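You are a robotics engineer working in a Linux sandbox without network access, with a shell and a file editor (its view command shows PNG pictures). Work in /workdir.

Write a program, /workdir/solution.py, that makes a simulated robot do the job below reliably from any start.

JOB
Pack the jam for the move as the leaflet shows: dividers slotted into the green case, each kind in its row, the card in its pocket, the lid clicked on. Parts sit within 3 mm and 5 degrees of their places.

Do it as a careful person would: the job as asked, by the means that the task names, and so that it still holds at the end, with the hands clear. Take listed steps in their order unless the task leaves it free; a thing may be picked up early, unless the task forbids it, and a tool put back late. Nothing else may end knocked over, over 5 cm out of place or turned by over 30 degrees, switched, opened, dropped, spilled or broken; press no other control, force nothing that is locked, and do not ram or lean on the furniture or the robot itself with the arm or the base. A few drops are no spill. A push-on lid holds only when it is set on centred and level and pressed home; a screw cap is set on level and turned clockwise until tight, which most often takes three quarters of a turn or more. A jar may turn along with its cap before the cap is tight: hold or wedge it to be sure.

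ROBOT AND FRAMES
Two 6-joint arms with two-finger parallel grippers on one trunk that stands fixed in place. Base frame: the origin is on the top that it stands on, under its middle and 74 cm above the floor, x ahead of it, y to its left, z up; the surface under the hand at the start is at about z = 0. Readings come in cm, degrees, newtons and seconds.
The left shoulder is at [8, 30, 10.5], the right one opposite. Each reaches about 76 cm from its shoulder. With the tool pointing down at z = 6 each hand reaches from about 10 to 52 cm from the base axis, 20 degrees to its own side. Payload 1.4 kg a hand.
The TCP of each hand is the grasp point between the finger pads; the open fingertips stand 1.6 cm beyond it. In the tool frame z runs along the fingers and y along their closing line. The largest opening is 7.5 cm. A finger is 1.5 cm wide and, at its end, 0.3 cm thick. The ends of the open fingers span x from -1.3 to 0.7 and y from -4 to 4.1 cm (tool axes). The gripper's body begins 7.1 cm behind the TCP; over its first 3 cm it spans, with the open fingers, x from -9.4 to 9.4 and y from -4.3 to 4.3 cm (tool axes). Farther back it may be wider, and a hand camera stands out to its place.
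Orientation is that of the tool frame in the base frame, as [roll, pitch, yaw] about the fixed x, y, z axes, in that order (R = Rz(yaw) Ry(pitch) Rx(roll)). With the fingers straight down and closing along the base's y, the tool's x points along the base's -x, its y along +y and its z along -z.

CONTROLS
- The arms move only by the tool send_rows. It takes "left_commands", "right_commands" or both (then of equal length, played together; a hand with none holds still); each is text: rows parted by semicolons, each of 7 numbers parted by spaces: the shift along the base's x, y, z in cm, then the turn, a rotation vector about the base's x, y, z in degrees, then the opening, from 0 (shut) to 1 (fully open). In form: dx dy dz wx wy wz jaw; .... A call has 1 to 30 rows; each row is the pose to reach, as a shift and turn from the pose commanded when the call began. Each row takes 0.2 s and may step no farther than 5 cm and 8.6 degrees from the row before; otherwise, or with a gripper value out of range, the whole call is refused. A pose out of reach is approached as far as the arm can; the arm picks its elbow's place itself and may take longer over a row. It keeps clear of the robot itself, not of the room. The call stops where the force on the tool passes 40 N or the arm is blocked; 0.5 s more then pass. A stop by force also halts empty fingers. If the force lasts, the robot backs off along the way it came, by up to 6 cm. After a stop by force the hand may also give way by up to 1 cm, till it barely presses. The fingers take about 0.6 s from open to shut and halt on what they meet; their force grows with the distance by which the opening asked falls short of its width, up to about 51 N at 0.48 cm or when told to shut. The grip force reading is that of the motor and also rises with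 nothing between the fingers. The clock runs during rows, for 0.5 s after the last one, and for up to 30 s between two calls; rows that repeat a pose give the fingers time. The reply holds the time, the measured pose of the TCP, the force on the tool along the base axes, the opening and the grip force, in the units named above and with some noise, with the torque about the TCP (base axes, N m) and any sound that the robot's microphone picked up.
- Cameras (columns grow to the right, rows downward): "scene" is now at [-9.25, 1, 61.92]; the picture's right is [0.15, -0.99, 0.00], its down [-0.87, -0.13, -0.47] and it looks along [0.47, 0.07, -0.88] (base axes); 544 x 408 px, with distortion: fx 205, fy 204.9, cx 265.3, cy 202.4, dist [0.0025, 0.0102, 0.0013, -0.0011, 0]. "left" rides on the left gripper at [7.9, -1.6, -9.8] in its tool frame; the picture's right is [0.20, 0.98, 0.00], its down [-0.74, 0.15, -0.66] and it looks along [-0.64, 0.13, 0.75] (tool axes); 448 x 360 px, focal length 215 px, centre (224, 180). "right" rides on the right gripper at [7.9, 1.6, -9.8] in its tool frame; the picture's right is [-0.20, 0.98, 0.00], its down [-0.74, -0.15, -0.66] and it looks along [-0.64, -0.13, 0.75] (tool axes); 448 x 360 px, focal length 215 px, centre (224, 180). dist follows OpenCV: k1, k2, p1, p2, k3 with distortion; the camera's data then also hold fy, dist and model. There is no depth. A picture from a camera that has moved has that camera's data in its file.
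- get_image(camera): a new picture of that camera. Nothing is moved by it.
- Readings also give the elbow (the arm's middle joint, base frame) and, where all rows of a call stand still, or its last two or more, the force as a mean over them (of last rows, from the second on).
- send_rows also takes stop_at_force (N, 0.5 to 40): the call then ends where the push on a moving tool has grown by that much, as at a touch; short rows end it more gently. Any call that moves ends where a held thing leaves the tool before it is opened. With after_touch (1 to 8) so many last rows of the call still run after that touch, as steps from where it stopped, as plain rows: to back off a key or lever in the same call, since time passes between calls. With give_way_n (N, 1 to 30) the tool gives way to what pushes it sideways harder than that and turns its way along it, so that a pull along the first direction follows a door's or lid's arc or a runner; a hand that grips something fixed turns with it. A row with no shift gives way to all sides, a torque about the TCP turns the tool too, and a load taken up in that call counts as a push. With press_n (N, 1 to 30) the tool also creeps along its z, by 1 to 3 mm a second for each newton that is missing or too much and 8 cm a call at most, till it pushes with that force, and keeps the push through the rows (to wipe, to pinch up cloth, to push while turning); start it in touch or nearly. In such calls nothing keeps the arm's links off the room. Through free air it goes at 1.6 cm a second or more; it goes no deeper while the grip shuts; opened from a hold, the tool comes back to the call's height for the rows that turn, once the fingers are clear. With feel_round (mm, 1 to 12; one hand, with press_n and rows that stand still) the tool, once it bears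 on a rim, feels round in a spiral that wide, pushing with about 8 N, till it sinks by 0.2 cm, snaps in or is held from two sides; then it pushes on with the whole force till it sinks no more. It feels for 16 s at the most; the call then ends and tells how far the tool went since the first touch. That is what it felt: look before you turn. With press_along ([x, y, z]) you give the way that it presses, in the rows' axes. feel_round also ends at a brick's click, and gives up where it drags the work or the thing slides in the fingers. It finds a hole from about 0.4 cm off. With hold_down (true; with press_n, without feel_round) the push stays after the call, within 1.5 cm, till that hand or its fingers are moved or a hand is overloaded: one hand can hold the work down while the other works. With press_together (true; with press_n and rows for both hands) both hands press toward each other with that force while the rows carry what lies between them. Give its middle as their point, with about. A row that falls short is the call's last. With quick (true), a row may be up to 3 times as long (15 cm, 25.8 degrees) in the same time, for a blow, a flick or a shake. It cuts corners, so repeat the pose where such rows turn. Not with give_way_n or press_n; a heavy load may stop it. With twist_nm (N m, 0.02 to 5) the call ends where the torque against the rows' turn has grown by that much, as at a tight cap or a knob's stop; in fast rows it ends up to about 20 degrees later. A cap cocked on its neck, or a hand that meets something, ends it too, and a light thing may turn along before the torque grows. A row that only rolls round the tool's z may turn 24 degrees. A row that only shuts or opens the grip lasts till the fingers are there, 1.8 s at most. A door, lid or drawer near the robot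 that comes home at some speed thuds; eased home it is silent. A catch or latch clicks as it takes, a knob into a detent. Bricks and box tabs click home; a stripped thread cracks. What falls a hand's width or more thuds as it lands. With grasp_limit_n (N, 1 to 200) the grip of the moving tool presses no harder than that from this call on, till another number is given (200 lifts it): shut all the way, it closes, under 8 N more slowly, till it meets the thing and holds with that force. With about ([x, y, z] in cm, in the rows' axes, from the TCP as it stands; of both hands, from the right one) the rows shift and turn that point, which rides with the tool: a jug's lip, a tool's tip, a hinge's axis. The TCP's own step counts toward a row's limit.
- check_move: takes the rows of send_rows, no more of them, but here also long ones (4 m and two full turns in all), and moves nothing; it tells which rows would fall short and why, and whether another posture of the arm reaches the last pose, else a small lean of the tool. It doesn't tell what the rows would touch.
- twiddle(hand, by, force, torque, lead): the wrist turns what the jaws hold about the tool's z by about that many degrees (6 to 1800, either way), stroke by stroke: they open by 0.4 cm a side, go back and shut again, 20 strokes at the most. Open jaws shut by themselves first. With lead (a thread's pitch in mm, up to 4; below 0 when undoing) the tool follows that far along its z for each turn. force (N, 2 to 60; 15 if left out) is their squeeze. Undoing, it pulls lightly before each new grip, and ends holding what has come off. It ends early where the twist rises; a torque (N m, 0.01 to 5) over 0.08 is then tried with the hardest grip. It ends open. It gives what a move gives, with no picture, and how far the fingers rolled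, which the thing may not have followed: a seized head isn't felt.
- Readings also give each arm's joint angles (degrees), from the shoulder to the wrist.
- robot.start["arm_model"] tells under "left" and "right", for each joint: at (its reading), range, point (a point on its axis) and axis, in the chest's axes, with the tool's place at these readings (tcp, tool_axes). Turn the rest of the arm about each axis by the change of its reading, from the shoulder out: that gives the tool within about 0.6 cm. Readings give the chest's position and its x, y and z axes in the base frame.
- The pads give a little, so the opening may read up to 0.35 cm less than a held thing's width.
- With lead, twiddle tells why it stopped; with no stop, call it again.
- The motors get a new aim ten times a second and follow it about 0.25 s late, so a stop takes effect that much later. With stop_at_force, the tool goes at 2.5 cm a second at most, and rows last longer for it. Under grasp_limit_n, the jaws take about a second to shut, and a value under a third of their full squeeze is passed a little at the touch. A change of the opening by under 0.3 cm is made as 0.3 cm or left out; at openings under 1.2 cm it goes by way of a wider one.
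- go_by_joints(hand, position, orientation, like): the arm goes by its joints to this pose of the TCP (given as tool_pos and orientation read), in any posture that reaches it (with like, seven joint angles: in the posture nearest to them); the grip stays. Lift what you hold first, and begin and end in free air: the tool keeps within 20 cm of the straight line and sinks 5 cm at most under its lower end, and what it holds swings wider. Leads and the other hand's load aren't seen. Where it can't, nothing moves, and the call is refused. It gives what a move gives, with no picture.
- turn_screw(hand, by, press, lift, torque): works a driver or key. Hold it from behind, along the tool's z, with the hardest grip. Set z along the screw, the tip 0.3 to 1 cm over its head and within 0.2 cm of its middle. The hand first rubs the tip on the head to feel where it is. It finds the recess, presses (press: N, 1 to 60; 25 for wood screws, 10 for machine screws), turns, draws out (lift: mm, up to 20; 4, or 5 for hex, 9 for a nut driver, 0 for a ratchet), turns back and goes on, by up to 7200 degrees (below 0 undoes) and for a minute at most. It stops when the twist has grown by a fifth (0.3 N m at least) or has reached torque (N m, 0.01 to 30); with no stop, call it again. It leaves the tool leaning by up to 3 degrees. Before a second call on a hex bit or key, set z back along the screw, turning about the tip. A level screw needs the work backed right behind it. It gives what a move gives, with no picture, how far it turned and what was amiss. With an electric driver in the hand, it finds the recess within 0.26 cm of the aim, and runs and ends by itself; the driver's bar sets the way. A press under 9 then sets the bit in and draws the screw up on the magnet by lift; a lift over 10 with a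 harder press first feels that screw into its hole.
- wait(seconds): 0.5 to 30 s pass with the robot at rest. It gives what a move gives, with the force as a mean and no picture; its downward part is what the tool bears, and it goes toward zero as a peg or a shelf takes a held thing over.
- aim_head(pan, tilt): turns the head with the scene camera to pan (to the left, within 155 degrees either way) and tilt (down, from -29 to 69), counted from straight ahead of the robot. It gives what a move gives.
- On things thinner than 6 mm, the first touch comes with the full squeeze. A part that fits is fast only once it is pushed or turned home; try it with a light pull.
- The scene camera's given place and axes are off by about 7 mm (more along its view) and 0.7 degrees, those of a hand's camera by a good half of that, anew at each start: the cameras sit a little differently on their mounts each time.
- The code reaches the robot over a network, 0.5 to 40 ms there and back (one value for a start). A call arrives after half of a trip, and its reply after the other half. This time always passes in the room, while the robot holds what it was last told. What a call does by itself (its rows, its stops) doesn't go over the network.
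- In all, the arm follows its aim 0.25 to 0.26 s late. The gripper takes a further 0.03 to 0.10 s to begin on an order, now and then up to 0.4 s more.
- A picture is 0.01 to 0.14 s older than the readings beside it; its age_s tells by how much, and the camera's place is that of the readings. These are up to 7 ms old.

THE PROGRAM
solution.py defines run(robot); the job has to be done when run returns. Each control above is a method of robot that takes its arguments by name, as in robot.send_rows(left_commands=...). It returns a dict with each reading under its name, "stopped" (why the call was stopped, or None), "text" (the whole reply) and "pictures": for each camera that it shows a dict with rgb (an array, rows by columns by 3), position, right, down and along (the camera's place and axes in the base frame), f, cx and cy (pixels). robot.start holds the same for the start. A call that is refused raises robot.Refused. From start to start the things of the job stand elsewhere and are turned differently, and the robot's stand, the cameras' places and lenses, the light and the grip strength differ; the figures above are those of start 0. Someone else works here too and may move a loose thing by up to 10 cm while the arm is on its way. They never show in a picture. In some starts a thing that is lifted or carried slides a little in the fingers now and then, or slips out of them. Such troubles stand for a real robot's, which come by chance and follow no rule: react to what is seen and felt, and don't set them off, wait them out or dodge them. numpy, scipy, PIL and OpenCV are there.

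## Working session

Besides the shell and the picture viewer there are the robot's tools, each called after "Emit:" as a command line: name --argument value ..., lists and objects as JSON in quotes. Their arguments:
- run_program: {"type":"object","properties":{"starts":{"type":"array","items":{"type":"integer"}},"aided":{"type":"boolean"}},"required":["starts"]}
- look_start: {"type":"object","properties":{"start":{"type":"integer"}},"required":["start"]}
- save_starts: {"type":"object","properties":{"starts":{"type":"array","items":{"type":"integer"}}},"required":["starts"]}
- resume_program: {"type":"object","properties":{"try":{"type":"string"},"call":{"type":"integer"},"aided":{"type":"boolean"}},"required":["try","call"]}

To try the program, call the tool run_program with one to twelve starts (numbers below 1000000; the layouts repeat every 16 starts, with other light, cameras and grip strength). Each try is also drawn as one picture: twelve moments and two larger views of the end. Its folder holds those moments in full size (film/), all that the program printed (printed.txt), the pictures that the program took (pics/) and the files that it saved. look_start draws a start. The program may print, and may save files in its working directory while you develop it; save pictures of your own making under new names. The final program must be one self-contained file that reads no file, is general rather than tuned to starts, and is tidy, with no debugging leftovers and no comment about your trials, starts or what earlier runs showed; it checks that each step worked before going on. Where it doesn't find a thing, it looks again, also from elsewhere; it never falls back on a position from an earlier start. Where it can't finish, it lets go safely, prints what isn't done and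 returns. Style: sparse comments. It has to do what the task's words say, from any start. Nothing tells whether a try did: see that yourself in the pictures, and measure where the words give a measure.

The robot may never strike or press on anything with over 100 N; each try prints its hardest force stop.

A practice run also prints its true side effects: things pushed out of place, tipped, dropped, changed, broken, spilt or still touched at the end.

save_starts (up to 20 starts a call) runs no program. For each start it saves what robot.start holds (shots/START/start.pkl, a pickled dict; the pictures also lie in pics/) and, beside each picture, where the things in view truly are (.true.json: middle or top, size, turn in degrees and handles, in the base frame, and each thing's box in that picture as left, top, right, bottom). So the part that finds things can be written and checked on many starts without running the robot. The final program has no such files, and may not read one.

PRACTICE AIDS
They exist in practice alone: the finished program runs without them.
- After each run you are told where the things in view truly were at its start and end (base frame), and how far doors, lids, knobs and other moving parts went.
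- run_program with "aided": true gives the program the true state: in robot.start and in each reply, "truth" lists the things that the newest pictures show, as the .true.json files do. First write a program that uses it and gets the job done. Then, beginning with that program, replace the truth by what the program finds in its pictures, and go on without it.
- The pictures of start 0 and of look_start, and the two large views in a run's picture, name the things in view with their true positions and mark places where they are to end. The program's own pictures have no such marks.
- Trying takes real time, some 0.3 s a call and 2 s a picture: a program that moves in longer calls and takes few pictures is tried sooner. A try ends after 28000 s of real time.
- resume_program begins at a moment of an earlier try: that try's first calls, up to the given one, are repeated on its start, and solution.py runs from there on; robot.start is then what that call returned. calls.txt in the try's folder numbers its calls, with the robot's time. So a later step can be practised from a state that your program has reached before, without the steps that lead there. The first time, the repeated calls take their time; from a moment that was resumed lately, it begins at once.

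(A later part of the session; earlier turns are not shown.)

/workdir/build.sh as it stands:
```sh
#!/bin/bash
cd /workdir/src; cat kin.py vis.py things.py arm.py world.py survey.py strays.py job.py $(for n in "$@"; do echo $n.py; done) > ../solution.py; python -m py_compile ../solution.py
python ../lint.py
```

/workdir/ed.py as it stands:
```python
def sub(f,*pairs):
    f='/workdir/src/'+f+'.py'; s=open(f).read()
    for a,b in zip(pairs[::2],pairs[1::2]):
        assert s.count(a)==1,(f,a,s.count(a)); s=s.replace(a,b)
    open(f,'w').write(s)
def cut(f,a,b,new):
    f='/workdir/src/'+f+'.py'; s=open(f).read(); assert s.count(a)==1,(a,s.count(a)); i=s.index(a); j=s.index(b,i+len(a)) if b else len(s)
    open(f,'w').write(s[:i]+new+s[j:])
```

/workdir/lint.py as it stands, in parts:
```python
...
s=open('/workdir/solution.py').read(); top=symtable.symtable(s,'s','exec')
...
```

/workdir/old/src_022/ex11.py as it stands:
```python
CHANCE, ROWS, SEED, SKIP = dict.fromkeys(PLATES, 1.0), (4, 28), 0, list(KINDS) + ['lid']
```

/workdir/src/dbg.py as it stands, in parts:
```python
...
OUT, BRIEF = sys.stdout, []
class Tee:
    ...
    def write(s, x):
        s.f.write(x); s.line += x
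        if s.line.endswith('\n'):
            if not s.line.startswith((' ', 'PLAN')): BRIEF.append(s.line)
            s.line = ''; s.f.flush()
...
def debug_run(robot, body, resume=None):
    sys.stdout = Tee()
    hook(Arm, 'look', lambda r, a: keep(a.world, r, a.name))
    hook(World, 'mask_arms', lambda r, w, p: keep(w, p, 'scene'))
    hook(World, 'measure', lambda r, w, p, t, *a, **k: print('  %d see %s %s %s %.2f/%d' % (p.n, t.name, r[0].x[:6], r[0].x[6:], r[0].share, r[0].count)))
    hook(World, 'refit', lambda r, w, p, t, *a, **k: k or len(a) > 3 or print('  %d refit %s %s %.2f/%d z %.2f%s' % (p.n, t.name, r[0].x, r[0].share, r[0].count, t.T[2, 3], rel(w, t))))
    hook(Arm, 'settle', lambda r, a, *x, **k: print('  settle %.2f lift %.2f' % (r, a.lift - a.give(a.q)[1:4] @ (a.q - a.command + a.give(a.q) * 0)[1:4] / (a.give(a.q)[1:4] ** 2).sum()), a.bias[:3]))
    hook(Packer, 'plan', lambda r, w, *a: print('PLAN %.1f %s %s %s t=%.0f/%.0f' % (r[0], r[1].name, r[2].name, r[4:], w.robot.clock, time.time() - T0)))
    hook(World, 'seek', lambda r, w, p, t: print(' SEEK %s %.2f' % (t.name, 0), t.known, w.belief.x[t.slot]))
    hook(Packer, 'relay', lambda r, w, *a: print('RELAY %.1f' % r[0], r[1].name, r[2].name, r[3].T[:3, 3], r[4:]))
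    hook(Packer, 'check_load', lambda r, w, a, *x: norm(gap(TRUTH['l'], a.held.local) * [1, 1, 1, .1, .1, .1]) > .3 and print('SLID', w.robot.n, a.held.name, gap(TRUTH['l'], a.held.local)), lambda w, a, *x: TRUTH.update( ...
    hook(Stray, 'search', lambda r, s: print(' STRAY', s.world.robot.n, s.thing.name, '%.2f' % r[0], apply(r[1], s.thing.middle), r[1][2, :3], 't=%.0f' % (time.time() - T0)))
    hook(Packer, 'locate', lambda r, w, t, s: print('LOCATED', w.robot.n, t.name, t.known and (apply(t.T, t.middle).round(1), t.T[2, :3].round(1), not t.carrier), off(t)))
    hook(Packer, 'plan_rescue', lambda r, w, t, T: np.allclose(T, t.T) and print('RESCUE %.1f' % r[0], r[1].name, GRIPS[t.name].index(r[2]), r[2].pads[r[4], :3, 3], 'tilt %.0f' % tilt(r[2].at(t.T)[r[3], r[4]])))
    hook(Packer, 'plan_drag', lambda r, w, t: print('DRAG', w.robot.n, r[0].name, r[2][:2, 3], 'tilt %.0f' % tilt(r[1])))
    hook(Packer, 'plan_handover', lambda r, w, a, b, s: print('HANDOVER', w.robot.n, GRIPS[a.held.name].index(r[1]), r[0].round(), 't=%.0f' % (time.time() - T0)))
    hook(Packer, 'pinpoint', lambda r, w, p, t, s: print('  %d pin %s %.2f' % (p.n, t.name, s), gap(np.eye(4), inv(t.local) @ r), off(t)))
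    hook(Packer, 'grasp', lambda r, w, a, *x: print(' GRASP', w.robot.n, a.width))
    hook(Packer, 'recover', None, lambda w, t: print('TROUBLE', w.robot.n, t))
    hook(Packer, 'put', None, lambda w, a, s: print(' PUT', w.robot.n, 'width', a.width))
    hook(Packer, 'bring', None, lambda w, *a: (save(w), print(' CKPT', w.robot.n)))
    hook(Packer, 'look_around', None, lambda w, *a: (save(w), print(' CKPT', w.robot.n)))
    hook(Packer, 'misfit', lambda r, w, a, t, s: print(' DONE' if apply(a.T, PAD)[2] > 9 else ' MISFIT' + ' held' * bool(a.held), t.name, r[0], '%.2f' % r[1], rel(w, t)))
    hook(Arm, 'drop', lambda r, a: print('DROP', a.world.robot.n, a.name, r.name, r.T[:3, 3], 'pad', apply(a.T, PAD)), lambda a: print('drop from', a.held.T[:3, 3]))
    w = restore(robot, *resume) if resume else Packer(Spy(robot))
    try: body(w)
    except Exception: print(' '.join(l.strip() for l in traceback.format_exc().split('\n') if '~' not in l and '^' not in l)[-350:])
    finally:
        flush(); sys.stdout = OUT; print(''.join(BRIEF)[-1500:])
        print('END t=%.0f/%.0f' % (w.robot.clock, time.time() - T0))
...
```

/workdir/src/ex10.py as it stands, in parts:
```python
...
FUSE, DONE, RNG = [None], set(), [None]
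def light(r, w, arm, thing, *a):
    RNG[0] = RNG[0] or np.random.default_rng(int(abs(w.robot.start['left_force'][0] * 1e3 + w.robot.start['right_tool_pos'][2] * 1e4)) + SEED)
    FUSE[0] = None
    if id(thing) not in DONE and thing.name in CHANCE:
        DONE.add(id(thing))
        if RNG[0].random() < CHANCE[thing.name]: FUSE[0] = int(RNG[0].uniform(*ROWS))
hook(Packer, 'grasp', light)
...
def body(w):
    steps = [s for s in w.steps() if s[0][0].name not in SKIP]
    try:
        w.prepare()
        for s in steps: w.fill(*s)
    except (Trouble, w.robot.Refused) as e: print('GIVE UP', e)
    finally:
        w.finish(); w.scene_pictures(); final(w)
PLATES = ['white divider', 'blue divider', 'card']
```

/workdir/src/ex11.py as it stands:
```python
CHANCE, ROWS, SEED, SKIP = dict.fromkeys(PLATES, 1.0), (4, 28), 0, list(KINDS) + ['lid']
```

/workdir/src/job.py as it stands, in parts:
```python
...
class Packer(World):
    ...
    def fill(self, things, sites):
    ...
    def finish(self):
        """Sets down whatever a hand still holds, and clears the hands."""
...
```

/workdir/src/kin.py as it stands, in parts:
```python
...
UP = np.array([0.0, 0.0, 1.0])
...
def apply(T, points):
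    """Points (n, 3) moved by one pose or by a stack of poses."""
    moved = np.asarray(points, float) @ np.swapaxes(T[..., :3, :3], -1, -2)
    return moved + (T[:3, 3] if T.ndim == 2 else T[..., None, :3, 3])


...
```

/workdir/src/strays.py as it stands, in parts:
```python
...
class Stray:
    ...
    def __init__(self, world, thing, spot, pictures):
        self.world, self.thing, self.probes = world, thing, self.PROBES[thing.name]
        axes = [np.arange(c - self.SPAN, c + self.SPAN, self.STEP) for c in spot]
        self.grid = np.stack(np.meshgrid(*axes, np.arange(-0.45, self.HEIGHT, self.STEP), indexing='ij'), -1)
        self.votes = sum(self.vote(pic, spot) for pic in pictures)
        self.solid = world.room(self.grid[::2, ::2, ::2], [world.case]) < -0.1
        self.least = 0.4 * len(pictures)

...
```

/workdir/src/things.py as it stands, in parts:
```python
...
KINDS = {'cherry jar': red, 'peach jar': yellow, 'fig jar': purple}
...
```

View /workdir/v/a.png

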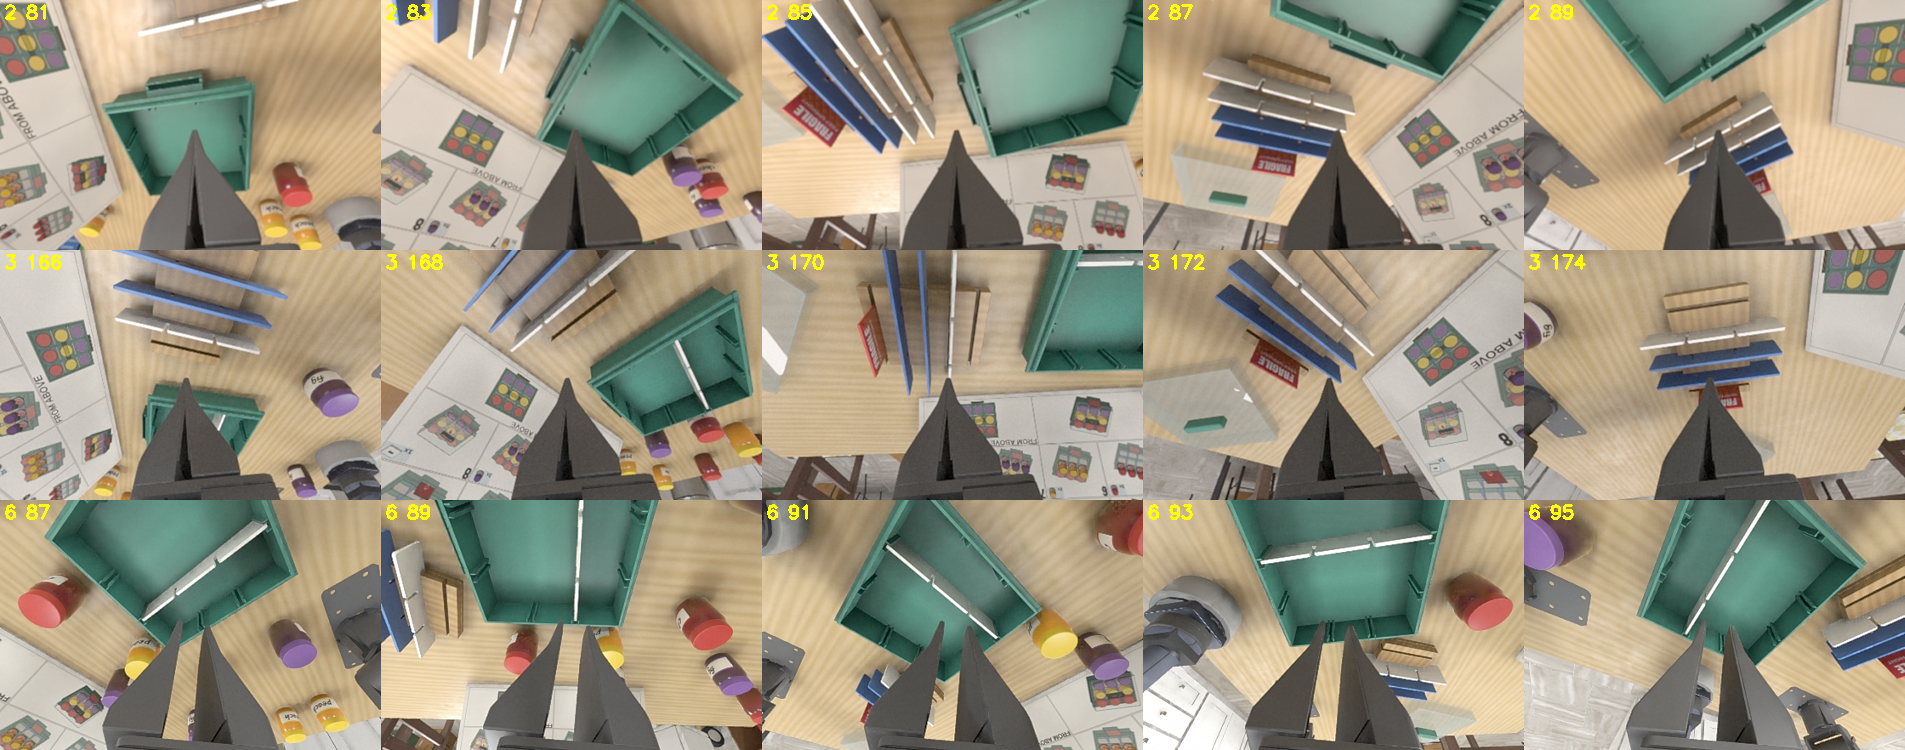

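```bash
cd /workdir && python - <<'E'
from ed import *
sub('ex10',"FUSE[0] = int(RNG[0].uniform(*ROWS))","FUSE[0] = int(RNG[0].uniform(3, 9) if RNG[0].random() < ROWS[0] else RNG[0].uniform(9, ROWS[1]))",
"""        for s in steps: w.fill(*s)
""","""        for s in steps:
            try: w.fill(*s)
            except Trouble as e:
                print('GIVE UP', e); w.finish()
                for t in s[0]:
                    if t.carrier is Table or not t.known: t.known = t.seen = False; t.carrier = None
""")
sub('dbg',"print(' STRAY', s.world.robot.n, s.thing.name, '%.2f' % r[0], apply(r[1], s.thing.middle), r[1][2, :3],","print(' STRAY', s.world.robot.n, s.thing.name, '%.2f' % r[0], apply(r[1], s.thing.middle), r[1][2, :3], 'spot', s.spot,",
"print(''.join(BRIEF)[-1500:])","open('brief.txt', 'w').write(''.join(BRIEF)); print(''.join(l for l in BRIEF if l.startswith(('GIVE', 'FINAL', 'Trace')))[-600:], sum(l.startswith('DROP') for l in BRIEF), 'drops', sum(l.startswith('TROUBLE') for l in BRIEF), 'troubles')")
sub('strays',"self.world, self.thing, self.probes = world, thing, self.PROBES[thing.name]","self.world, self.thing, self.spot, self.probes = world, thing, spot, self.PROBES[thing.name]")
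open('src/ex11.py','w').write("CHANCE, ROWS, SEED, SKIP = {**dict.fromkeys(KINDS, 0.6), 'lid': 1.0}, (0.4, 24), 0, []\n")
E
./build.sh dbg ex6 ex10 ex11; sed -n 1,110p src/vis.py
```

```text
ATTR? w sum 288
LONG 1534         free = (room.min(1) > np.minimum(room[:, 0], 0.3) - 


# ---------------------------------------------------------------- colours

def chroma(c):
    return np.log((c[..., 0] + 6) / (c[..., 1] + 6)), np.log((c[..., 2] + 6) / (c[..., 1] + 6))


def green(c):
    r, b = chroma(c)
    return ramp(-r, -0.04, 0.16) * ramp(b, 0.08, 0.0)


def blue(c):
    r, b = chroma(c)
    return ramp(b - r, 0.0, 0.4) * ramp(-r, -0.06, 0.04) * ramp(b, -0.04, 0.04)


def red(c):
    r, b = chroma(c)
    return ramp(r + 0.5 * b, 0.1, 0.35) * ramp(b, 0.1, 0.02)


def yellow(c):
    r, b = chroma(c)
    glare = ramp(c @ [-1, 2, -1], 22, 40) * ramp(c[..., 0], 225, 248)
    return np.maximum(ramp(-r - 0.5 * b, 0.03, 0.18) * ramp(r, -0.1, -0.02) * ramp(-b, 0.28, 0.42), glare)


def purple(c):
    r, b = chroma(c)
    return ramp(b, 0.0, 0.14) * ramp(r, -0.02, 0.07)


def pale(c):
    r, b = chroma(c)
    return ramp(b, -0.34, -0.12) * ramp(np.abs(r - 0.05), 0.3, 0.15) * ramp(b, 0.15, 0.05)


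def hue(c):
    """Any change of this marks an edge."""
    return np.stack(chroma(c) + (0.5 * bright(c),), -1) * 1.5


def bright(c):
    return np.log(c.mean(-1) + 8)


def jam(c):
    return -0.8 * np.log(c[..., 2] + 15)


def ink(c):
    return np.log(c.min(-1) + 25)


def dark(c):
    return -np.log(c.max(-1) + 25)


# ---------------------------------------------------------------- pictures

class Picture:
    def __init__(self, shot):
        self.rgb = shot['rgb'].astype(np.float32)
        self.f = np.array([shot['f'], shot.get('fy', shot['f'])])
        self.centre = np.array([shot['cx'], shot['cy']]) - 0.5
        self.dist = np.array(shot.get('dist', np.zeros(5)), float)
        axes = Rotation.from_matrix(np.c_[shot['right'], shot['down'], shot['along']])
        self.T = pose(axes.as_matrix(), shot['position'])
        self.size = np.array(self.rgb.shape[1::-1])
        self.hidden, self.arm = np.zeros(self.rgb.shape[:2], np.uint8), None

    def distort(self, xy):
        if not self.dist.any():
            return xy
        k1, k2, p1, p2, k3 = self.dist[:5]
        x, y = xy[..., 0], xy[..., 1]
        r2 = np.minimum(x * x + y * y, 4)
        g = 1 + r2 * (k1 + r2 * (k2 + r2 * k3))
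        return np.stack([x * g + 2 * p1 * x * y + p2 * (r2 + 2 * x * x),
                         y * g + 2 * p2 * x * y + p1 * (r2 + 2 * y * y)], -1)

    def project(self, points):
        """Pixels of points given in the camera's frame."""
        return self.distort(points[..., :2] / np.maximum(points[..., 2:], 0.3)) * self.f + self.centre

    def pixels(self, points):
        return self.project(apply(inv(self.T), points))

    def rays(self, uv):
        xy = want = (uv - self.centre) / self.f
        for _ in range(8 if self.dist.any() else 0):
            xy = xy + want - self.distort(xy)
        return np.concatenate([xy, np.ones(xy.shape[:-1] + (1,))], -1)

    def on_plane(self, uv, z):
        d = self.rays(uv) @ self.T[:3, :3].T
        return self.T[:3, 3] + d * ((z - self.T[2, 3]) / np.minimum(d[..., 2], -1e-3))[..., None]

    def sample(self, uv, image=None):
        image = self.rgb if image is None else image
        grid = uv.reshape(len(uv), -1, 2).astype(np.float32)
        values = cv2.remap(image, grid, None, cv2.INTER_LINEAR, borderMode=cv2.BORDER_REPLICATE)
        return values.reshape(uv.shape[:-1] + image.shape[2:])

    def shows(self, uv, border=2):
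        inside = ((uv >= border) & (uv <= self.size - 1 - border)).all(-1)
        ij = np.clip(np.rint(uv), 0, self.size - 1).astype(int)
        return inside & (self.hidden[ij[..., 1], ij[..., 0]] == 0)
```

Emit:
run_program --starts '[0,1,3,4,5,9]' --aided true

```text
start 0: the program ran to its end; ended at 2137 s after 1373 calls; force stops 2, the hardest at 40 N; side effects: none; picture: runs/024_start0/film.png
truly, at the start (base frame, cm): jam case middle [27.1, 15.1, 2.6], turned -90.0 degrees; white divider middle [36.7, -4.5, 3.0], turned 155.0 degrees; blue divider middle [34.2, -9.9, 3.0], turned 155.0 degrees; white divider middle [35.4, -7.2, 3.0], turned 155.0 degrees; blue divider middle [32.9, -12.7, 3.0], turned 155.0 degrees; fragile card middle [31.6, -15.4, 4.2], turned 155.0 degrees; cherry jam jar middle [24.1, 32.4, 3.4], turned -98.0 degrees; cherry jam jar middle [43.3, 37.4, 3.4], turned 53.0 degrees; peach jam jar middle [34.2, 34.0, 3.4], turned -115.0 degrees; peach jam jar middle [14.2, 47.1, 3.4], turned -55.0 degrees; peach jam jar middle [34.7, 46.8, 3.4], turned -75.0 degrees; fig jam jar middle [0.3, 18.0, 3.4], turned -115.0 degrees; fig jam jar middle [25.7, 54.9, 3.4], turned 25.0 degrees; fig jam jar middle [10.9, 9.5, 3.4], turned -38.0 degrees; clear lid middle [27.7, -33.6, 2.8], turned -169.0 degrees; slotted block middle [34.2, -9.9, 1.1], turned -115.0 degrees
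truly, at the end (base frame, cm): jam case middle [27.3, 15.2, 2.6], turned -89.0 degrees; white divider middle [30.9, 15.2, 2.6], turned 91.0 degrees; blue divider middle [28.1, 12.3, 2.6], turned -179.0 degrees; white divider middle [25.0, 15.2, 2.6], turned 91.0 degrees; blue divider middle [27.9, 18.1, 2.6], turned -180.0 degrees; fragile card middle [17.7, 15.1, 3.8], turned -90.0 degrees; cherry jam jar middle [33.7, 21.1, 3.8], turned -159.0 degrees; cherry jam jar middle [33.8, 15.3, 3.8], turned -120.0 degrees; cherry jam jar middle [34.2, 9.0, 3.8], turned -2.0 degrees; peach jam jar middle [29.3, 36.6, 3.4], turned -40.0 degrees; peach jam jar middle [14.2, 47.1, 3.4], turned -55.0 degrees; peach jam jar middle [27.9, 15.2, 3.8], turned -144.0 degrees; fig jam jar middle [21.8, 20.9, 3.8], turned 55.0 degrees; fig jam jar middle [21.8, 15.1, 3.8], turned -64.0 degrees; fig jam jar middle [22.1, 9.3, 3.8], turned -153.0 degrees; clear lid middle [27.9, 15.2, 7.2], turned -90.0 degrees
GIVE UP the peach jar does not go in
FINAL  w8 b15 w6 b8 f12 cj11 cj1 cj51 pj288/180 pj1341 pj1 fj14 fj20 fj9 c1
 7 drops 12 troubles
END t=2137/2770

start 1: the program ran to its end; ended at 3295 s after 1908 calls; force stops 0; side effects: jam peach2 broken; spilled 65 ml or g; something was spilt; picture: runs/024_start1/film.png
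truly, at the start (base frame, cm): jam case middle [35.5, -16.2, 2.6], turned -90.0 degrees; white divider middle [28.3, -30.8, 3.0], turned -178.0 degrees; blue divider middle [28.5, -36.8, 3.0], turned -178.0 degrees; white divider middle [28.4, -33.8, 3.0], turned -178.0 degrees; blue divider middle [28.6, -39.8, 3.0], turned -178.0 degrees; fragile card middle [28.7, -42.8, 4.2], turned -178.0 degrees; cherry jam jar middle [38.1, -0.1, 3.4], turned -13.0 degrees; cherry jam jar middle [18.0, -21.1, 3.4], turned 46.0 degrees; cherry jam jar middle [29.0, 7.3, 3.4], turned 109.0 degrees; peach jam jar middle [43.3, 15.8, 3.4], turned -120.0 degrees; peach jam jar middle [21.5, 30.2, 3.4], turned -65.0 degrees; peach jam jar middle [8.3, 12.3, 3.4], turned -13.0 degrees; fig jam jar middle [46.0, 5.5, 3.4], turned -18.0 degrees; fig jam jar middle [58.1, 12.4, 3.4], turned 179.0 degrees; fig jam jar middle [20.6, -13.1, 3.4], turned -95.0 degrees; clear lid middle [37.4, -62.9, 2.8], turned 140.0 degrees
truly, at the end (base frame, cm): jam case middle [37.2, -13.5, 2.6], turned -118.0 degrees; white divider middle [49.6, -6.8, 6.6], turned 139.0 degrees; blue divider middle [49.6, -2.5, 6.6], turned 48.0 degrees; white divider middle [35.2, -12.4, 2.6], turned -118.0 degrees; blue divider middle [52.4, -6.1, 5.0], turned 75.0 degrees; fragile card middle [28.5, -8.9, 3.8], turned -118.0 degrees; cherry jam jar middle [45.8, -11.0, 3.8], turned -46.0 degrees; cherry jam jar middle [35.1, -6.6, 2.8], turned 155.0 degrees; cherry jam jar middle [42.8, -16.6, 3.8], turned 48.0 degrees; peach jam jar middle [40.5, -8.6, 3.8], turned -148.0 degrees; peach jam jar middle [34.9, -19.1, 3.8], turned -11.0 degrees; fig jam jar middle [22.5, 6.2, 3.4], turned -49.0 degrees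; fig jam jar middle [58.1, 12.4, 3.4], turned 179.0 degrees; fig jam jar middle [29.7, -16.4, 3.8], turned 27.0 degrees; clear lid middle [37.7, -13.8, 7.2], turned -117.0 degrees; slotted block middle [28.5, -36.8, 1.1], turned -88.0 degrees
GIVE UP the fingers do not get to the cherry jar
GIVE UP the peach jar is not found
GIVE UP the fig jar does not go in
FINAL  w1311/27 b1419/33 w7 b1442/27 f14/4 cj35 cj1166/90 cj15 pj3 pj12 fj1698 fj1192 fj19 c3
 5 drops 19 troubles
END t=3295/4059

start 3: the program ran to its end; ended at 2168 s after 1281 calls; force stops 0; side effects: none; picture: runs/024_start3/film.png
truly, at the start (base frame, cm): jam case middle [35.4, -3.4, 2.6], turned 89.0 degrees; white divider middle [39.4, -20.6, 3.0], turned 176.0 degrees; blue divider middle [39.1, -26.6, 3.0], turned 176.0 degrees; white divider middle [39.2, -23.6, 3.0], turned 176.0 degrees; blue divider middle [38.9, -29.6, 3.0], turned 176.0 degrees; fragile card middle [38.7, -32.6, 4.2], turned 176.0 degrees; cherry jam jar middle [25.6, 34.2, 3.4], turned 83.0 degrees; cherry jam jar middle [33.6, 11.9, 3.4], turned 15.0 degrees; cherry jam jar middle [38.1, 36.8, 3.4], turned -149.0 degrees; peach jam jar middle [28.5, 24.7, 3.4], turned 140.0 degrees; peach jam jar middle [54.7, 18.9, 3.4], turned -16.0 degrees; peach jam jar middle [51.0, 36.2, 3.4], turned -102.0 degrees; fig jam jar middle [43.4, 12.2, 3.4], turned 139.0 degrees; fig jam jar middle [17.4, -18.1, 3.4], turned 58.0 degrees; fig jam jar middle [5.8, 8.4, 3.4], turned 96.0 degrees; clear lid middle [34.4, -52.2, 2.8], turned 47.0 degrees
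truly, at the end (base frame, cm): jam case middle [35.5, -3.4, 2.6], turned 89.0 degrees; white divider middle [31.9, -3.4, 2.6], turned -91.0 degrees; blue divider middle [34.9, -0.5, 2.6], turned 179.0 degrees; white divider middle [37.8, -3.4, 2.6], turned -91.0 degrees; blue divider middle [34.8, -6.4, 2.6], turned 179.0 degrees; fragile card middle [45.1, -3.5, 3.8], turned -91.0 degrees; cherry jam jar middle [25.6, 34.2, 3.4], turned 83.0 degrees; cherry jam jar middle [33.6, 11.9, 3.4], turned 15.0 degrees; cherry jam jar middle [18.7, 21.0, 2.5], turned -83.0 degrees; peach jam jar middle [34.8, -3.4, 3.8], turned -74.0 degrees; peach jam jar middle [34.8, 2.5, 3.8], turned -33.0 degrees; peach jam jar middle [34.7, -9.3, 3.8], turned 178.0 degrees; fig jam jar middle [43.4, 12.2, 3.4], turned 139.0 degrees; fig jam jar middle [26.8, -17.2, 2.5], turned 176.0 degrees; fig jam jar middle [5.8, 8.4, 3.4], turned 96.0 degrees; clear lid middle [2.7, -53.9, 2.8], turned -98.0 degrees
GIVE UP the fingers do not get to the cherry jar
GIVE UP the fingers do not get to the fig jar
GIVE UP the lid cannot be handed over
FINAL  w8 b8 w6 b8 f12 cj455 cj499 cj1081/90 pj10/180 pj20 pj10 fj307 fj1399/90 fj3521 c6006
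 8 drops 19 troubles
END t=2168/2604

start 4: the program ran to its end; ended at 2236 s after 1241 calls; force stops 0; side effects: none; picture: runs/024_start4/film.png
truly, at the start (base frame, cm): jam case middle [36.6, -21.4, 2.6], turned -82.0 degrees; white divider middle [27.6, -35.6, 3.0], turned -178.0 degrees; blue divider middle [27.8, -41.6, 3.0], turned -178.0 degrees; white divider middle [27.7, -38.6, 3.0], turned -178.0 degrees; blue divider middle [27.9, -44.6, 3.0], turned -178.0 degrees; cherry jam jar middle [16.0, 2.6, 3.4], turned 96.0 degrees; cherry jam jar middle [24.9, -2.3, 3.4], turned -9.0 degrees; cherry jam jar middle [46.3, -5.6, 3.4], turned -121.0 degrees; peach jam jar middle [9.3, 11.7, 3.4], turned 85.0 degrees; peach jam jar middle [18.5, -17.7, 3.4], turned 131.0 degrees; peach jam jar middle [35.2, -4.4, 3.4], turned 62.0 degrees; fig jam jar middle [41.2, 10.9, 3.4], turned -87.0 degrees; fig jam jar middle [54.5, 15.2, 3.4], turned -18.0 degrees; fig jam jar middle [28.1, 5.3, 3.4], turned 110.0 degrees; clear lid middle [31.8, -65.1, 2.8], turned -72.0 degrees; slotted block middle [27.8, -41.6, 1.1], turned -88.0 degrees
truly, at the end (base frame, cm): jam case middle [36.6, -21.4, 2.6], turned -82.0 degrees; white divider middle [40.1, -20.9, 2.6], turned -83.0 degrees; blue divider middle [37.5, -24.3, 2.6], turned -173.0 degrees; white divider middle [34.3, -21.7, 2.6], turned -83.0 degrees; blue divider middle [36.9, -18.4, 2.6], turned -172.0 degrees; fragile card middle [27.1, -22.8, 3.8], turned -82.0 degrees; cherry jam jar middle [43.1, -20.6, 3.8], turned -107.0 degrees; cherry jam jar middle [42.2, -14.7, 3.8], turned 170.0 degrees; cherry jam jar middle [43.8, -26.2, 3.8], turned -23.0 degrees; peach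 jam jar middle [9.3, 11.7, 3.4], turned 85.0 degrees; peach jam jar middle [17.9, -15.3, 3.4], turned 116.0 degrees; peach jam jar middle [37.2, -21.3, 3.8], turned 165.0 degrees; fig jam jar middle [41.2, 10.9, 3.4], turned -87.0 degrees; fig jam jar middle [54.5, 15.2, 3.4], turned -18.0 degrees; fig jam jar middle [29.1, 0.6, 2.4], turned -124.0 degrees; clear lid middle [28.9, 1.1, 4.6], turned -52.0 degrees
GIVE UP the peach jar is not where it was
GIVE UP the fingers miss the fig jar
GIVE UP the lid cannot be handed over
FINAL  w2 b12 w4 b12 f12 cj12 cj5 cj15 pj2306 pj1848 pj2 fj1447 fj2817 fj185/90 c2404
 9 drops 22 troubles
END t=2236/2886

start 5: the program ran to its end; ended at 2074 s after 1287 calls; force stops 0; side effects: none; picture: runs/024_start5/film.png
truly, at the start (base frame, cm): jam case middle [24.5, -16.1, 2.6], turned -72.0 degrees; white divider middle [31.9, -34.1, 3.0], turned 170.0 degrees; blue divider middle [30.9, -40.0, 3.0], turned 170.0 degrees; white divider middle [31.4, -37.0, 3.0], turned 170.0 degrees; blue divider middle [30.4, -42.9, 3.0], turned 170.0 degrees; cherry jam jar middle [38.6, 30.6, 3.4], turned 168.0 degrees; cherry jam jar middle [35.4, 9.0, 3.4], turned 51.0 degrees; cherry jam jar middle [48.1, 17.7, 3.4], turned -122.0 degrees; peach jam jar middle [9.0, 11.8, 3.4], turned 18.0 degrees; peach jam jar middle [32.9, 1.1, 3.4], turned -75.0 degrees; peach jam jar middle [34.3, 21.9, 3.4], turned 45.0 degrees; fig jam jar middle [44.4, -1.5, 3.4], turned 108.0 degrees; fig jam jar middle [44.7, -24.3, 3.4], turned 134.0 degrees; fig jam jar middle [44.8, -11.4, 3.4], turned 54.0 degrees; clear lid middle [34.8, -63.2, 2.8], turned 178.0 degrees; slotted block middle [30.9, -40.0, 1.1], turned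 -100.0 degrees
truly, at the end (base frame, cm): jam case middle [24.5, -16.1, 2.6], turned -73.0 degrees; white divider middle [27.9, -15.0, 2.6], turned -72.0 degrees; blue divider middle [25.9, -18.7, 2.6], turned -163.0 degrees; white divider middle [22.2, -16.8, 2.6], turned -73.0 degrees; blue divider middle [24.1, -13.1, 2.6], turned -163.0 degrees; fragile card middle [15.1, -19.0, 3.8], turned -73.0 degrees; cherry jam jar middle [29.0, -8.7, 3.8], turned 113.0 degrees; cherry jam jar middle [32.5, -19.7, 3.8], turned 26.0 degrees; cherry jam jar middle [30.8, -14.1, 3.8], turned -155.0 degrees; peach jam jar middle [23.2, -10.3, 3.8], turned -7.0 degrees; peach jam jar middle [25.0, -15.9, 3.8], turned -57.0 degrees; peach jam jar middle [41.8, -6.7, 2.4], turned -36.0 degrees; fig jam jar middle [21.2, -23.3, 3.8], turned 96.0 degrees; fig jam jar middle [19.4, -17.7, 3.8], turned 140.0 degrees; fig jam jar middle [17.6, -12.0, 3.8], turned 76.0 degrees; clear lid middle [25.0, -15.9, 7.2], turned -72.0 degrees
GIVE UP the fingers miss the peach jar
FINAL  w6 b6 w5 b11 f14/4 cj14 cj15 cj13 pj15 pj8 pj1885/90 fj4 fj6 fj11 c8
 10 drops 15 troubles
END t=2074/2527

start 9: the program ran to its end; ended at 1593 s after 982 calls; force stops 0; side effects: none; picture: runs/024_start9/film.png
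truly, at the start (base frame, cm): jam case middle [36.2, 22.2, 2.6], turned -179.0 degrees; white divider middle [32.3, 6.7, 3.0], turned 179.0 degrees; blue divider middle [32.2, 0.7, 3.0], turned 179.0 degrees; white divider middle [32.3, 3.7, 3.0], turned 179.0 degrees; blue divider middle [32.2, -2.3, 3.0], turned 179.0 degrees; fragile card middle [32.1, -5.3, 4.2], turned 179.0 degrees; cherry jam jar middle [6.7, 51.1, 3.4], turned -83.0 degrees; cherry jam jar middle [21.9, 49.2, 3.4], turned -166.0 degrees; cherry jam jar middle [29.2, 38.7, 3.4], turned 117.0 degrees; peach jam jar middle [19.8, 61.2, 3.4], turned 120.0 degrees; peach jam jar middle [21.6, 24.6, 3.4], turned -96.0 degrees; peach jam jar middle [52.2, 51.1, 3.4], turned 56.0 degrees; fig jam jar middle [41.7, 39.2, 3.4], turned -94.0 degrees; fig jam jar middle [34.6, 47.5, 3.4], turned 158.0 degrees; fig jam jar middle [33.0, 57.9, 3.4], turned -118.0 degrees; clear lid middle [44.7, -22.8, 2.8], turned -47.0 degrees
truly, at the end (base frame, cm): jam case middle [36.2, 22.2, 2.6], turned -179.0 degrees; white divider middle [36.2, 18.6, 2.6], turned -179.0 degrees; blue divider middle [33.2, 21.6, 2.6], turned 91.0 degrees; white divider middle [36.1, 24.5, 2.6], turned -179.0 degrees; blue divider middle [39.2, 21.7, 2.6], turned 91.0 degrees; fragile card middle [36.0, 31.8, 3.8], turned -179.0 degrees; cherry jam jar middle [42.2, 15.9, 3.8], turned 129.0 degrees; cherry jam jar middle [36.3, 15.7, 3.8], turned 91.0 degrees; cherry jam jar middle [30.3, 15.5, 3.8], turned 47.0 degrees; peach jam jar middle [48.3, 4.4, 2.5], turned -160.0 degrees; peach jam jar middle [21.6, 24.6, 3.4], turned -96.0 degrees; peach jam jar middle [52.2, 51.1, 3.4], turned 56.0 degrees; fig jam jar middle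 [30.1, 27.4, 3.8], turned -107.0 degrees; fig jam jar middle [42.0, 27.5, 3.8], turned -65.0 degrees; fig jam jar middle [36.0, 27.5, 3.8], turned -160.0 degrees; clear lid middle [36.2, 21.6, 7.2], turned -179.0 degrees
GIVE UP the peach jar slipped out of the fingers
FINAL  w8 b8 w8 b6 f10 cj10 cj1 cj15 pj1746/90 pj428 pj2924 fj11 fj10 fj11 c1
 5 drops 10 troubles
END t=1593/2050
```

```bash
cd /workdir && cat > brief.sh <<'E'
#!/bin/bash
for r in "$@"; do echo "== $r"; grep -vE "^(HEARD|drop from|FINAL|SLID)" runs/$r/brief.txt | grep -v "FAKE fell" | sed -E 's/array\(//g; s/\), /, /g; s/ +/ /g; s/\[ /[/g; s/ pad .*//; s/ jar//; s/ t=.*//' | cut -c1-120; done
E
chmod +x brief.sh; ./brief.sh 024_start3 024_start4 024_start5
```

```text
== 024_start3
DROP 232 left cherry [40.1 35.58 0. ]
LOCATED 249 cherry ([38.3, 35.1, 4.4], [-0.3, 0.5, -0.8], False) | true [-1.35 1.64 -1.03] tilt 0/143
RESCUE 4.3 left 2 [0. 0. 3.] tilt 149
HANDOVER 263 0 [-36. -49. 140. 24. 5. -86.]
TROUBLE 278 the fingers miss the cherry
HANDOVER 288 0 [-38. -51. 139. 26. 3. -88.]
TROUBLE 304 the fingers miss the cherry
HANDOVER 314 0 [-37. -55. 139. 30. 6. -90.]
TROUBLE 331 the fingers miss the cherry
HANDOVER 341 0 [-41. -59. 142. 28. 1. -94.]
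TROUBLE 358 the fingers miss the cherry
HANDOVER 368 0 [-51. -27. 133. 6. 10. -88.]
STOP 384 stopped in row 1 (right hand): the held thing left the tool; the comma
DROP 388 right cherry [30.38 -15.1 0. ]
TROUBLE 388 the cherry slipped out of the fingers
LOCATED 420 cherry ([41.6, -4.3, 6.1], [-0.4, -0.9, 0.3], False) | true [-0.79 1.26 -0.12] tilt 51/74
RESCUE 5.1 right 2 [0. 0. 3.] tilt 163
HANDOVER 438 0 [64. -26. 130. 16. 1. -31.]
GIVE UP the fingers do not get to the cherry
DROP 459 right cherry [24.32 2.67 0. ]
DROP 482 left peach [33.97 17.95 0. ]
LOCATED 511 peach ([32.7, 29.9, 2.6], [-0.9, 0.4, -0.2], False) | true [-1.75 0.66 -0.07] tilt 90/104
RESCUE 5.2 right 2 [0. 0. 3.] tilt 126
TROUBLE 544 the peach is not where it was
LOCATED 562 peach ([19.5, -37.9, 4.7], [0.1, 0.5, 0.9], False) | true [0.82 -0.08 -1.26] tilt 180/31
RESCUE 2.3 right 0 [0. 0. 6.3] tilt 173
DROP 733 left peach [46.64 13.51 0. ]
LOCATED 763 peach ([53.6, 26.1, 2.9], [0.8, 0.6, 0.2], False) | true [-1.28 1.41 -0.43] tilt 90/78
RESCUE 4.5 left 2 [0. 0. 3.] tilt 155
HANDOVER 782 0 [-58. -11. 119. 4. -2. 62.]
DROP 939 right fig [39.97 -10.95 0. ]
LOCATED 971 fig ([27.1, -18.2, 2.4], [-0.3, 1. , 0. ], False) | true [-0.27 1. 0.14] tilt 90/89
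RESCUE 4.4 left 2 [0. 0. 3.] tilt 156
TROUBLE 988 the fingers do not get to the fig
LOCATED 1008 fig ([27.1, -18.2, 2.4], [-0.3, 1. , 0. ], False) | true [-0.28 1.02 0.1 ] tilt 90/89
RESCUE 4.4 left 2 [0. 0. 3.] tilt 156
TROUBLE 1025 the fingers do not get to the fig
LOCATED 1045 fig ([27.1, -18.2, 2.6], [-0.4, 0.9, 0. ], False) | true [-0.28 0.97 -0.06] tilt 90/90
RESCUE 4.4 left 2 [0. 0. 3.] tilt 158
TROUBLE 1062 the fingers do not get to the fig
LOCATED 1082 fig ([27.1, -18.1, 2.4], [0.9, -0.4, -0. ], False) | true [-0.32 0.93 0.14] tilt 90/91
RESCUE 4.4 left 2 [0. 0. 3.] tilt 158
TROUBLE 1099 the fingers do not get to the fig
LOCATED 1119 fig ([27.1, -18.2, 2.4], [-0.4, -0.9, 0. ], False) | true [-0.31 1.01 0.1 ] tilt 90/89
RESCUE 4.4 left 2 [0. 0. 3.] tilt 158
TROUBLE 1136 the fingers do not get to the fig
LOCATED 1156 fig ([27.1, -18.2, 2.5], [-0.3, 0.9, -0. ], False) | true [-0.32 0.99 -0.04] tilt 90/91
RESCUE 4.4 left 2 [0. 0. 3.] tilt 158
GIVE UP the fingers do not get to the fig
DROP 1193 right lid [38.84 -26.21 0. ]
LOCATED 1225 lid ([38.8, -35.6, 3.7], [-0.1, -0. , 1. ], False) | true [0.28 1.41 0.2 ] tilt 7/6
RESCUE 0.9 right 0 [0. 0. 4.5] tilt 174
TROUBLE 1243 the lid cannot be handed over
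TROUBLE 1253 the lid cannot be handed over
TROUBLE 1261 the lid cannot be handed over
GIVE UP the lid cannot be handed over
DROP 1272 right lid [1.44 -54.18 0. ]
== 024_start4
DROP 207 right cherry [15.36 2.54 0. ]
LOCATED 226 cherry ([14.3, 1.8, 4.7], [0.8, -0. , 0.6], False) | true [1.56 0.56 -1.29] tilt 0/56
RESCUE 3.7 left 0 [0. 0. 6.3] tilt 157
TROUBLE 239 the cherry is not where it was
LOCATED 256 cherry ([13.5, 2.3, 4.5], [-0.1, 0.6, 0.8], False) | true [1.35 0.25 -1.08] tilt 0/39
RESCUE 1.5 right 0 [0. 0. 6.3] tilt 155
TROUBLE 281 the cherry is not where it was
LOCATED 301 cherry ([16.9, -10.1, 2.8], [-0.9, -0.4, -0.1], False) | true [0.85 -0.06 -0.29] tilt 90/94
RESCUE 4.5 right 2 [0. 0. 3.] tilt 173
HANDOVER 314 0 [49. -11. 119. 1. -1. 94.]
DROP 355 right cherry [29.51 -5.4 0. ]
LOCATED 387 cherry ([19.1, -5. , 2.8], [0.3, -0.9, -0.1], False) | true [0.75 0.14 -0.33] tilt 90/95
RESCUE 4.5 right 2 [0. 0. 3.] tilt 173
HANDOVER 400 0 [49. -11. 119. 1. -1. 94.]
DROP 508 right cherry [43.09 -26.89 0. ]
LOCATED 527 cherry ([41.9, -27.2, 4.8], [0.6, -0.2, 0.8], False) | true [1.98 0.95 -1. ] tilt 0/40
RESCUE 5.2 right 0 [0. 0. 6.3] tilt 174
TROUBLE 549 the cherry is not where it was
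LOCATED 568 cherry ([17.5, 7.4, 3.8], [-0.3, 0.9, -0.1], False) | true [0.72 0.73 -1.32] tilt 90/93
RESCUE 4.2 right 2 [0. 0. 3.] tilt 146
HANDOVER 584 0 [42. -12. 104. 36. -2. 89.]
DROP 652 right peach [34.46 -4.88 0. ]
LOCATED 671 peach ([33. , -4.8, 5.1], [-0. , -0.8, 0.6], False) | true [2.08 0.27 -1.68] tilt 0/50
RESCUE 4.2 left 2 [0. 0. 3.] tilt 141
HANDOVER 687 2 [-31. -33. 127. 18. 6. -76.]
TROUBLE 705 the fingers miss the peach
HANDOVER 715 2 [-31. -33. 127. 17. 7. -76.]
TROUBLE 734 the fingers miss the peach
HANDOVER 744 2 [-42. -22. 123. 11. -0. -80.]
TROUBLE 760 the fingers miss the peach
HANDOVER 770 2 [-42. -22. 123. 11. -0. -80.]
TROUBLE 786 the fingers miss the peach
HANDOVER 796 2 [-42. -22. 123. 11. -0. -80.]
HANDOVER 814 0 [58. -40. 144. -10. -11. -54.]
DROP 886 right peach [17.74 -17.92 0. ]
LOCATED 902 peach ([16.5, -17.6, 5.4], [0.6, -0.5, 0.7], False) | true [1.99 -0.18 -1.97] tilt 0/49
RESCUE 3.3 right 0 [0. 0. 6.3] tilt 156
GIVE UP the peach is not where it was
DROP 931 right fig [32.93 -13.77 0. ]
LOCATED 950 fig ([31.4, -6.3, 4.9], [0.6, -0.5, 0.6], False) | true [2.07 0.52 -1.48] tilt 0/52
RESCUE 4.2 left 2 [0. 0. 3.] tilt 141
HANDOVER 965 2 [-31. -34. 127. 17. 6. -76.]
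TROUBLE 980 the fingers do not get to the fig
HANDOVER 990 2 [-31. -33. 126. 18. 6. -76.]
TROUBLE 1006 the fingers do not get to the fig
HANDOVER 1016 2 [-31. -33. 126. 18. 6. -76.]
TROUBLE 1032 the fingers do not get to the fig
HANDOVER 1042 1 [-55. -25. 125. 4. -5. 30.]
TROUBLE 1059 the fingers do not get to the fig
HANDOVER 1069 2 [-30. -34. 128. 17. 5. -75.]
TROUBLE 1087 the fingers miss the fig
HANDOVER 1097 2 [-30. -34. 128. 17. 5. -75.]
GIVE UP the fingers miss the fig
DROP 1116 left fig [31.99 7.11 0. ]
DROP 1135 right lid [40.5 -42.31 0. ]
LOCATED 1153 lid ([41.8, -44. , 3.8], [-0.1, 0. , 1. ], False) | true [1.32 0.85 0.14] tilt 6/7
RESCUE 1.0 right 0 [0. 0. 4.5] tilt 172
TROUBLE 1173 something is in the way of the lid
LOCATED 1189 fig ([28.4, 0. , 3.5], [0.3, -0.9, -0.1], False) | true [0.66 0.65 -1.03] tilt 90/98
TROUBLE 1189 the lid cannot be handed over
LOCATED 1209 fig ([28.5, -0.1, 2.6], [-0.4, -0.9, -0.1], False) | true [0.62 0.81 -0.1 ] tilt 90/97
TROUBLE 1209 the lid cannot be handed over
LOCATED 1230 fig ([28.5, 0.1, 3.3], [-0.9, 0.4, -0.2], False) | true [0.65 0.59 -0.8 ] tilt 90/101
GIVE UP the lid cannot be handed over
DROP 1231 right lid [28.34 0.41 0. ]
== 024_start5
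DROP 213 left cherry [43.02 5.03 0. ]
LOCATED 232 cherry ([49.5, 10.1, 3.5], [-0.7, 0.4, 0.6], False) | true [-0.85 -1.51 0.18] tilt 57/57
RESCUE 4.1 left 2 [0. 0. 3.] tilt 147
HANDOVER 245 0 [-62. -10. 117. 2. -2. 66.]
DROP 357 right cherry [36.67 -16.18 0. ]
LOCATED 387 cherry ([43.6, -6.6, 3. ], [-0.9, 0.3, 0.2], False) | true [-1.57 -0.88 -0.55] tilt 90/76
RESCUE inf left 0 [0. 0. 6.3] tilt 90
DRAG 387 right [-3.06 2.57] tilt 150
LOCATED 415 cherry ([42.5, -5.1, 3.2], [0.4, 0.9, 0.2], False) | true [-1.56 -1.2 -0.84] tilt 90/76
RESCUE 4.9 left 2 [0. 0. 3.] tilt 157
HANDOVER 433 2 [-35. -32. 127. 20. 6. -65.]
HANDOVER 450 0 [50. -39. 122. 46. -11. -83.]
DROP 520 right peach [26.95 -15.51 0. ]
LOCATED 540 peach ([25.6, -15.8, 4.5], [-0.3, 0.4, 0.9], False) | true [-0.63 -0.09 -0.74] tilt 0/31
RESCUE 3.1 right 0 [0. 0. 6.3] tilt 173
TROUBLE 564 the peach is not where it was
LOCATED 584 peach ([26.8, 5.8, 4. ], [-0.3, -0.3, 0.9], False) | true [-0.34 -0.44 -0.64] tilt 0/23
RESCUE 1.3 right 0 [0. 0. 6.3] tilt 160
DROP 692 left peach [38.63 13.42 0. ]
LOCATED 710 peach ([33.9, 20.2, 4.8], [0.2, 0.7, 0.7], False) | true [0.58 -0.32 -1.38] tilt 0/48
RESCUE 4.2 left 2 [0. 0. 3.] tilt 144
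HANDOVER 725 2 [-34. -31. 127. 20. 7. -65.]
TROUBLE 744 the fingers miss the peach
HANDOVER 754 2 [-34. -31. 127. 20. 7. -64.]
TROUBLE 773 the fingers miss the peach
HANDOVER 783 2 [-34. -31. 127. 20. 7. -64.]
TROUBLE 803 the fingers miss the peach
HANDOVER 813 2 [-43. -21. 122. 12. 4. -69.]
GIVE UP the fingers miss the peach
DROP 835 left peach [32.98 0.63 0. ]
DROP 852 right fig [46.67 -23.41 0. ]
LOCATED 880 fig ([45.5, -23.5, 3.6], [-0.1, -0.1, 1. ], False) | true [-1.47 -0.75 -0.2 ] tilt 0/8
RESCUE 1.1 right 0 [0. 0. 6.3] tilt 167
STOP 908 stopped in row 5 (right hand): the held thing left the tool; the comma
DROP 908 right fig [17.96 -0.33 0. ]
TROUBLE 908 the fig slipped out of the fingers
LOCATED 928 fig ([17.1, -0.6, 4.2], [-0. , 0.3, 1. ], False) | true [-0.52 0.22 -0.79] tilt 0/18
RESCUE 0.7 left 0 [0. 0. 6.3] tilt 165
DROP 998 right fig [19.47 -11.88 0. ]
LOCATED 1018 fig ([20.7, -11.9, 4.4], [-0.6, 0.1, 0.8], False) | true [-3.4 -0.3 -0.64] tilt 0/38
RESCUE 2.3 right 0 [0. 0. 6.3] tilt 159
TROUBLE 1032 the fig is not where it was
LOCATED 1051 fig ([19. , -12.1, 3.8], [0.1, -0.1, 1. ], False) | true [-1.59 -0.07 0.04] tilt 0/8
RESCUE 1.2 right 0 [0. 0. 6.3] tilt 170
TROUBLE 1107 the fig is not where it was
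LOCATED 1127 fig ([45.7, -0.5, 4. ], [-0.3, -0. , 1. ], False) | true [-0.55 -0.9 -0.55] tilt 0/15
RESCUE 2.6 left 0 [0. 0. 6.3] tilt 158
DROP 1147 left fig [47.06 -0.27 0. ]
LOCATED 1166 fig ([45.9, -0.4, 3.8], [-0. , 0.2, 1. ], False) | true [-0.56 -1.06 -0.42] tilt 0/14
RESCUE 2.6 right 0 [0. 0. 6.3] tilt 156
DROP 1226 right lid [37.68 -62.55 0. ]
LOCATED 1244 lid ([37. , -62.3, 2.8], [0., 0., 1.], True) | true [-2.64 -0.65 0. ] tilt 0/0
```

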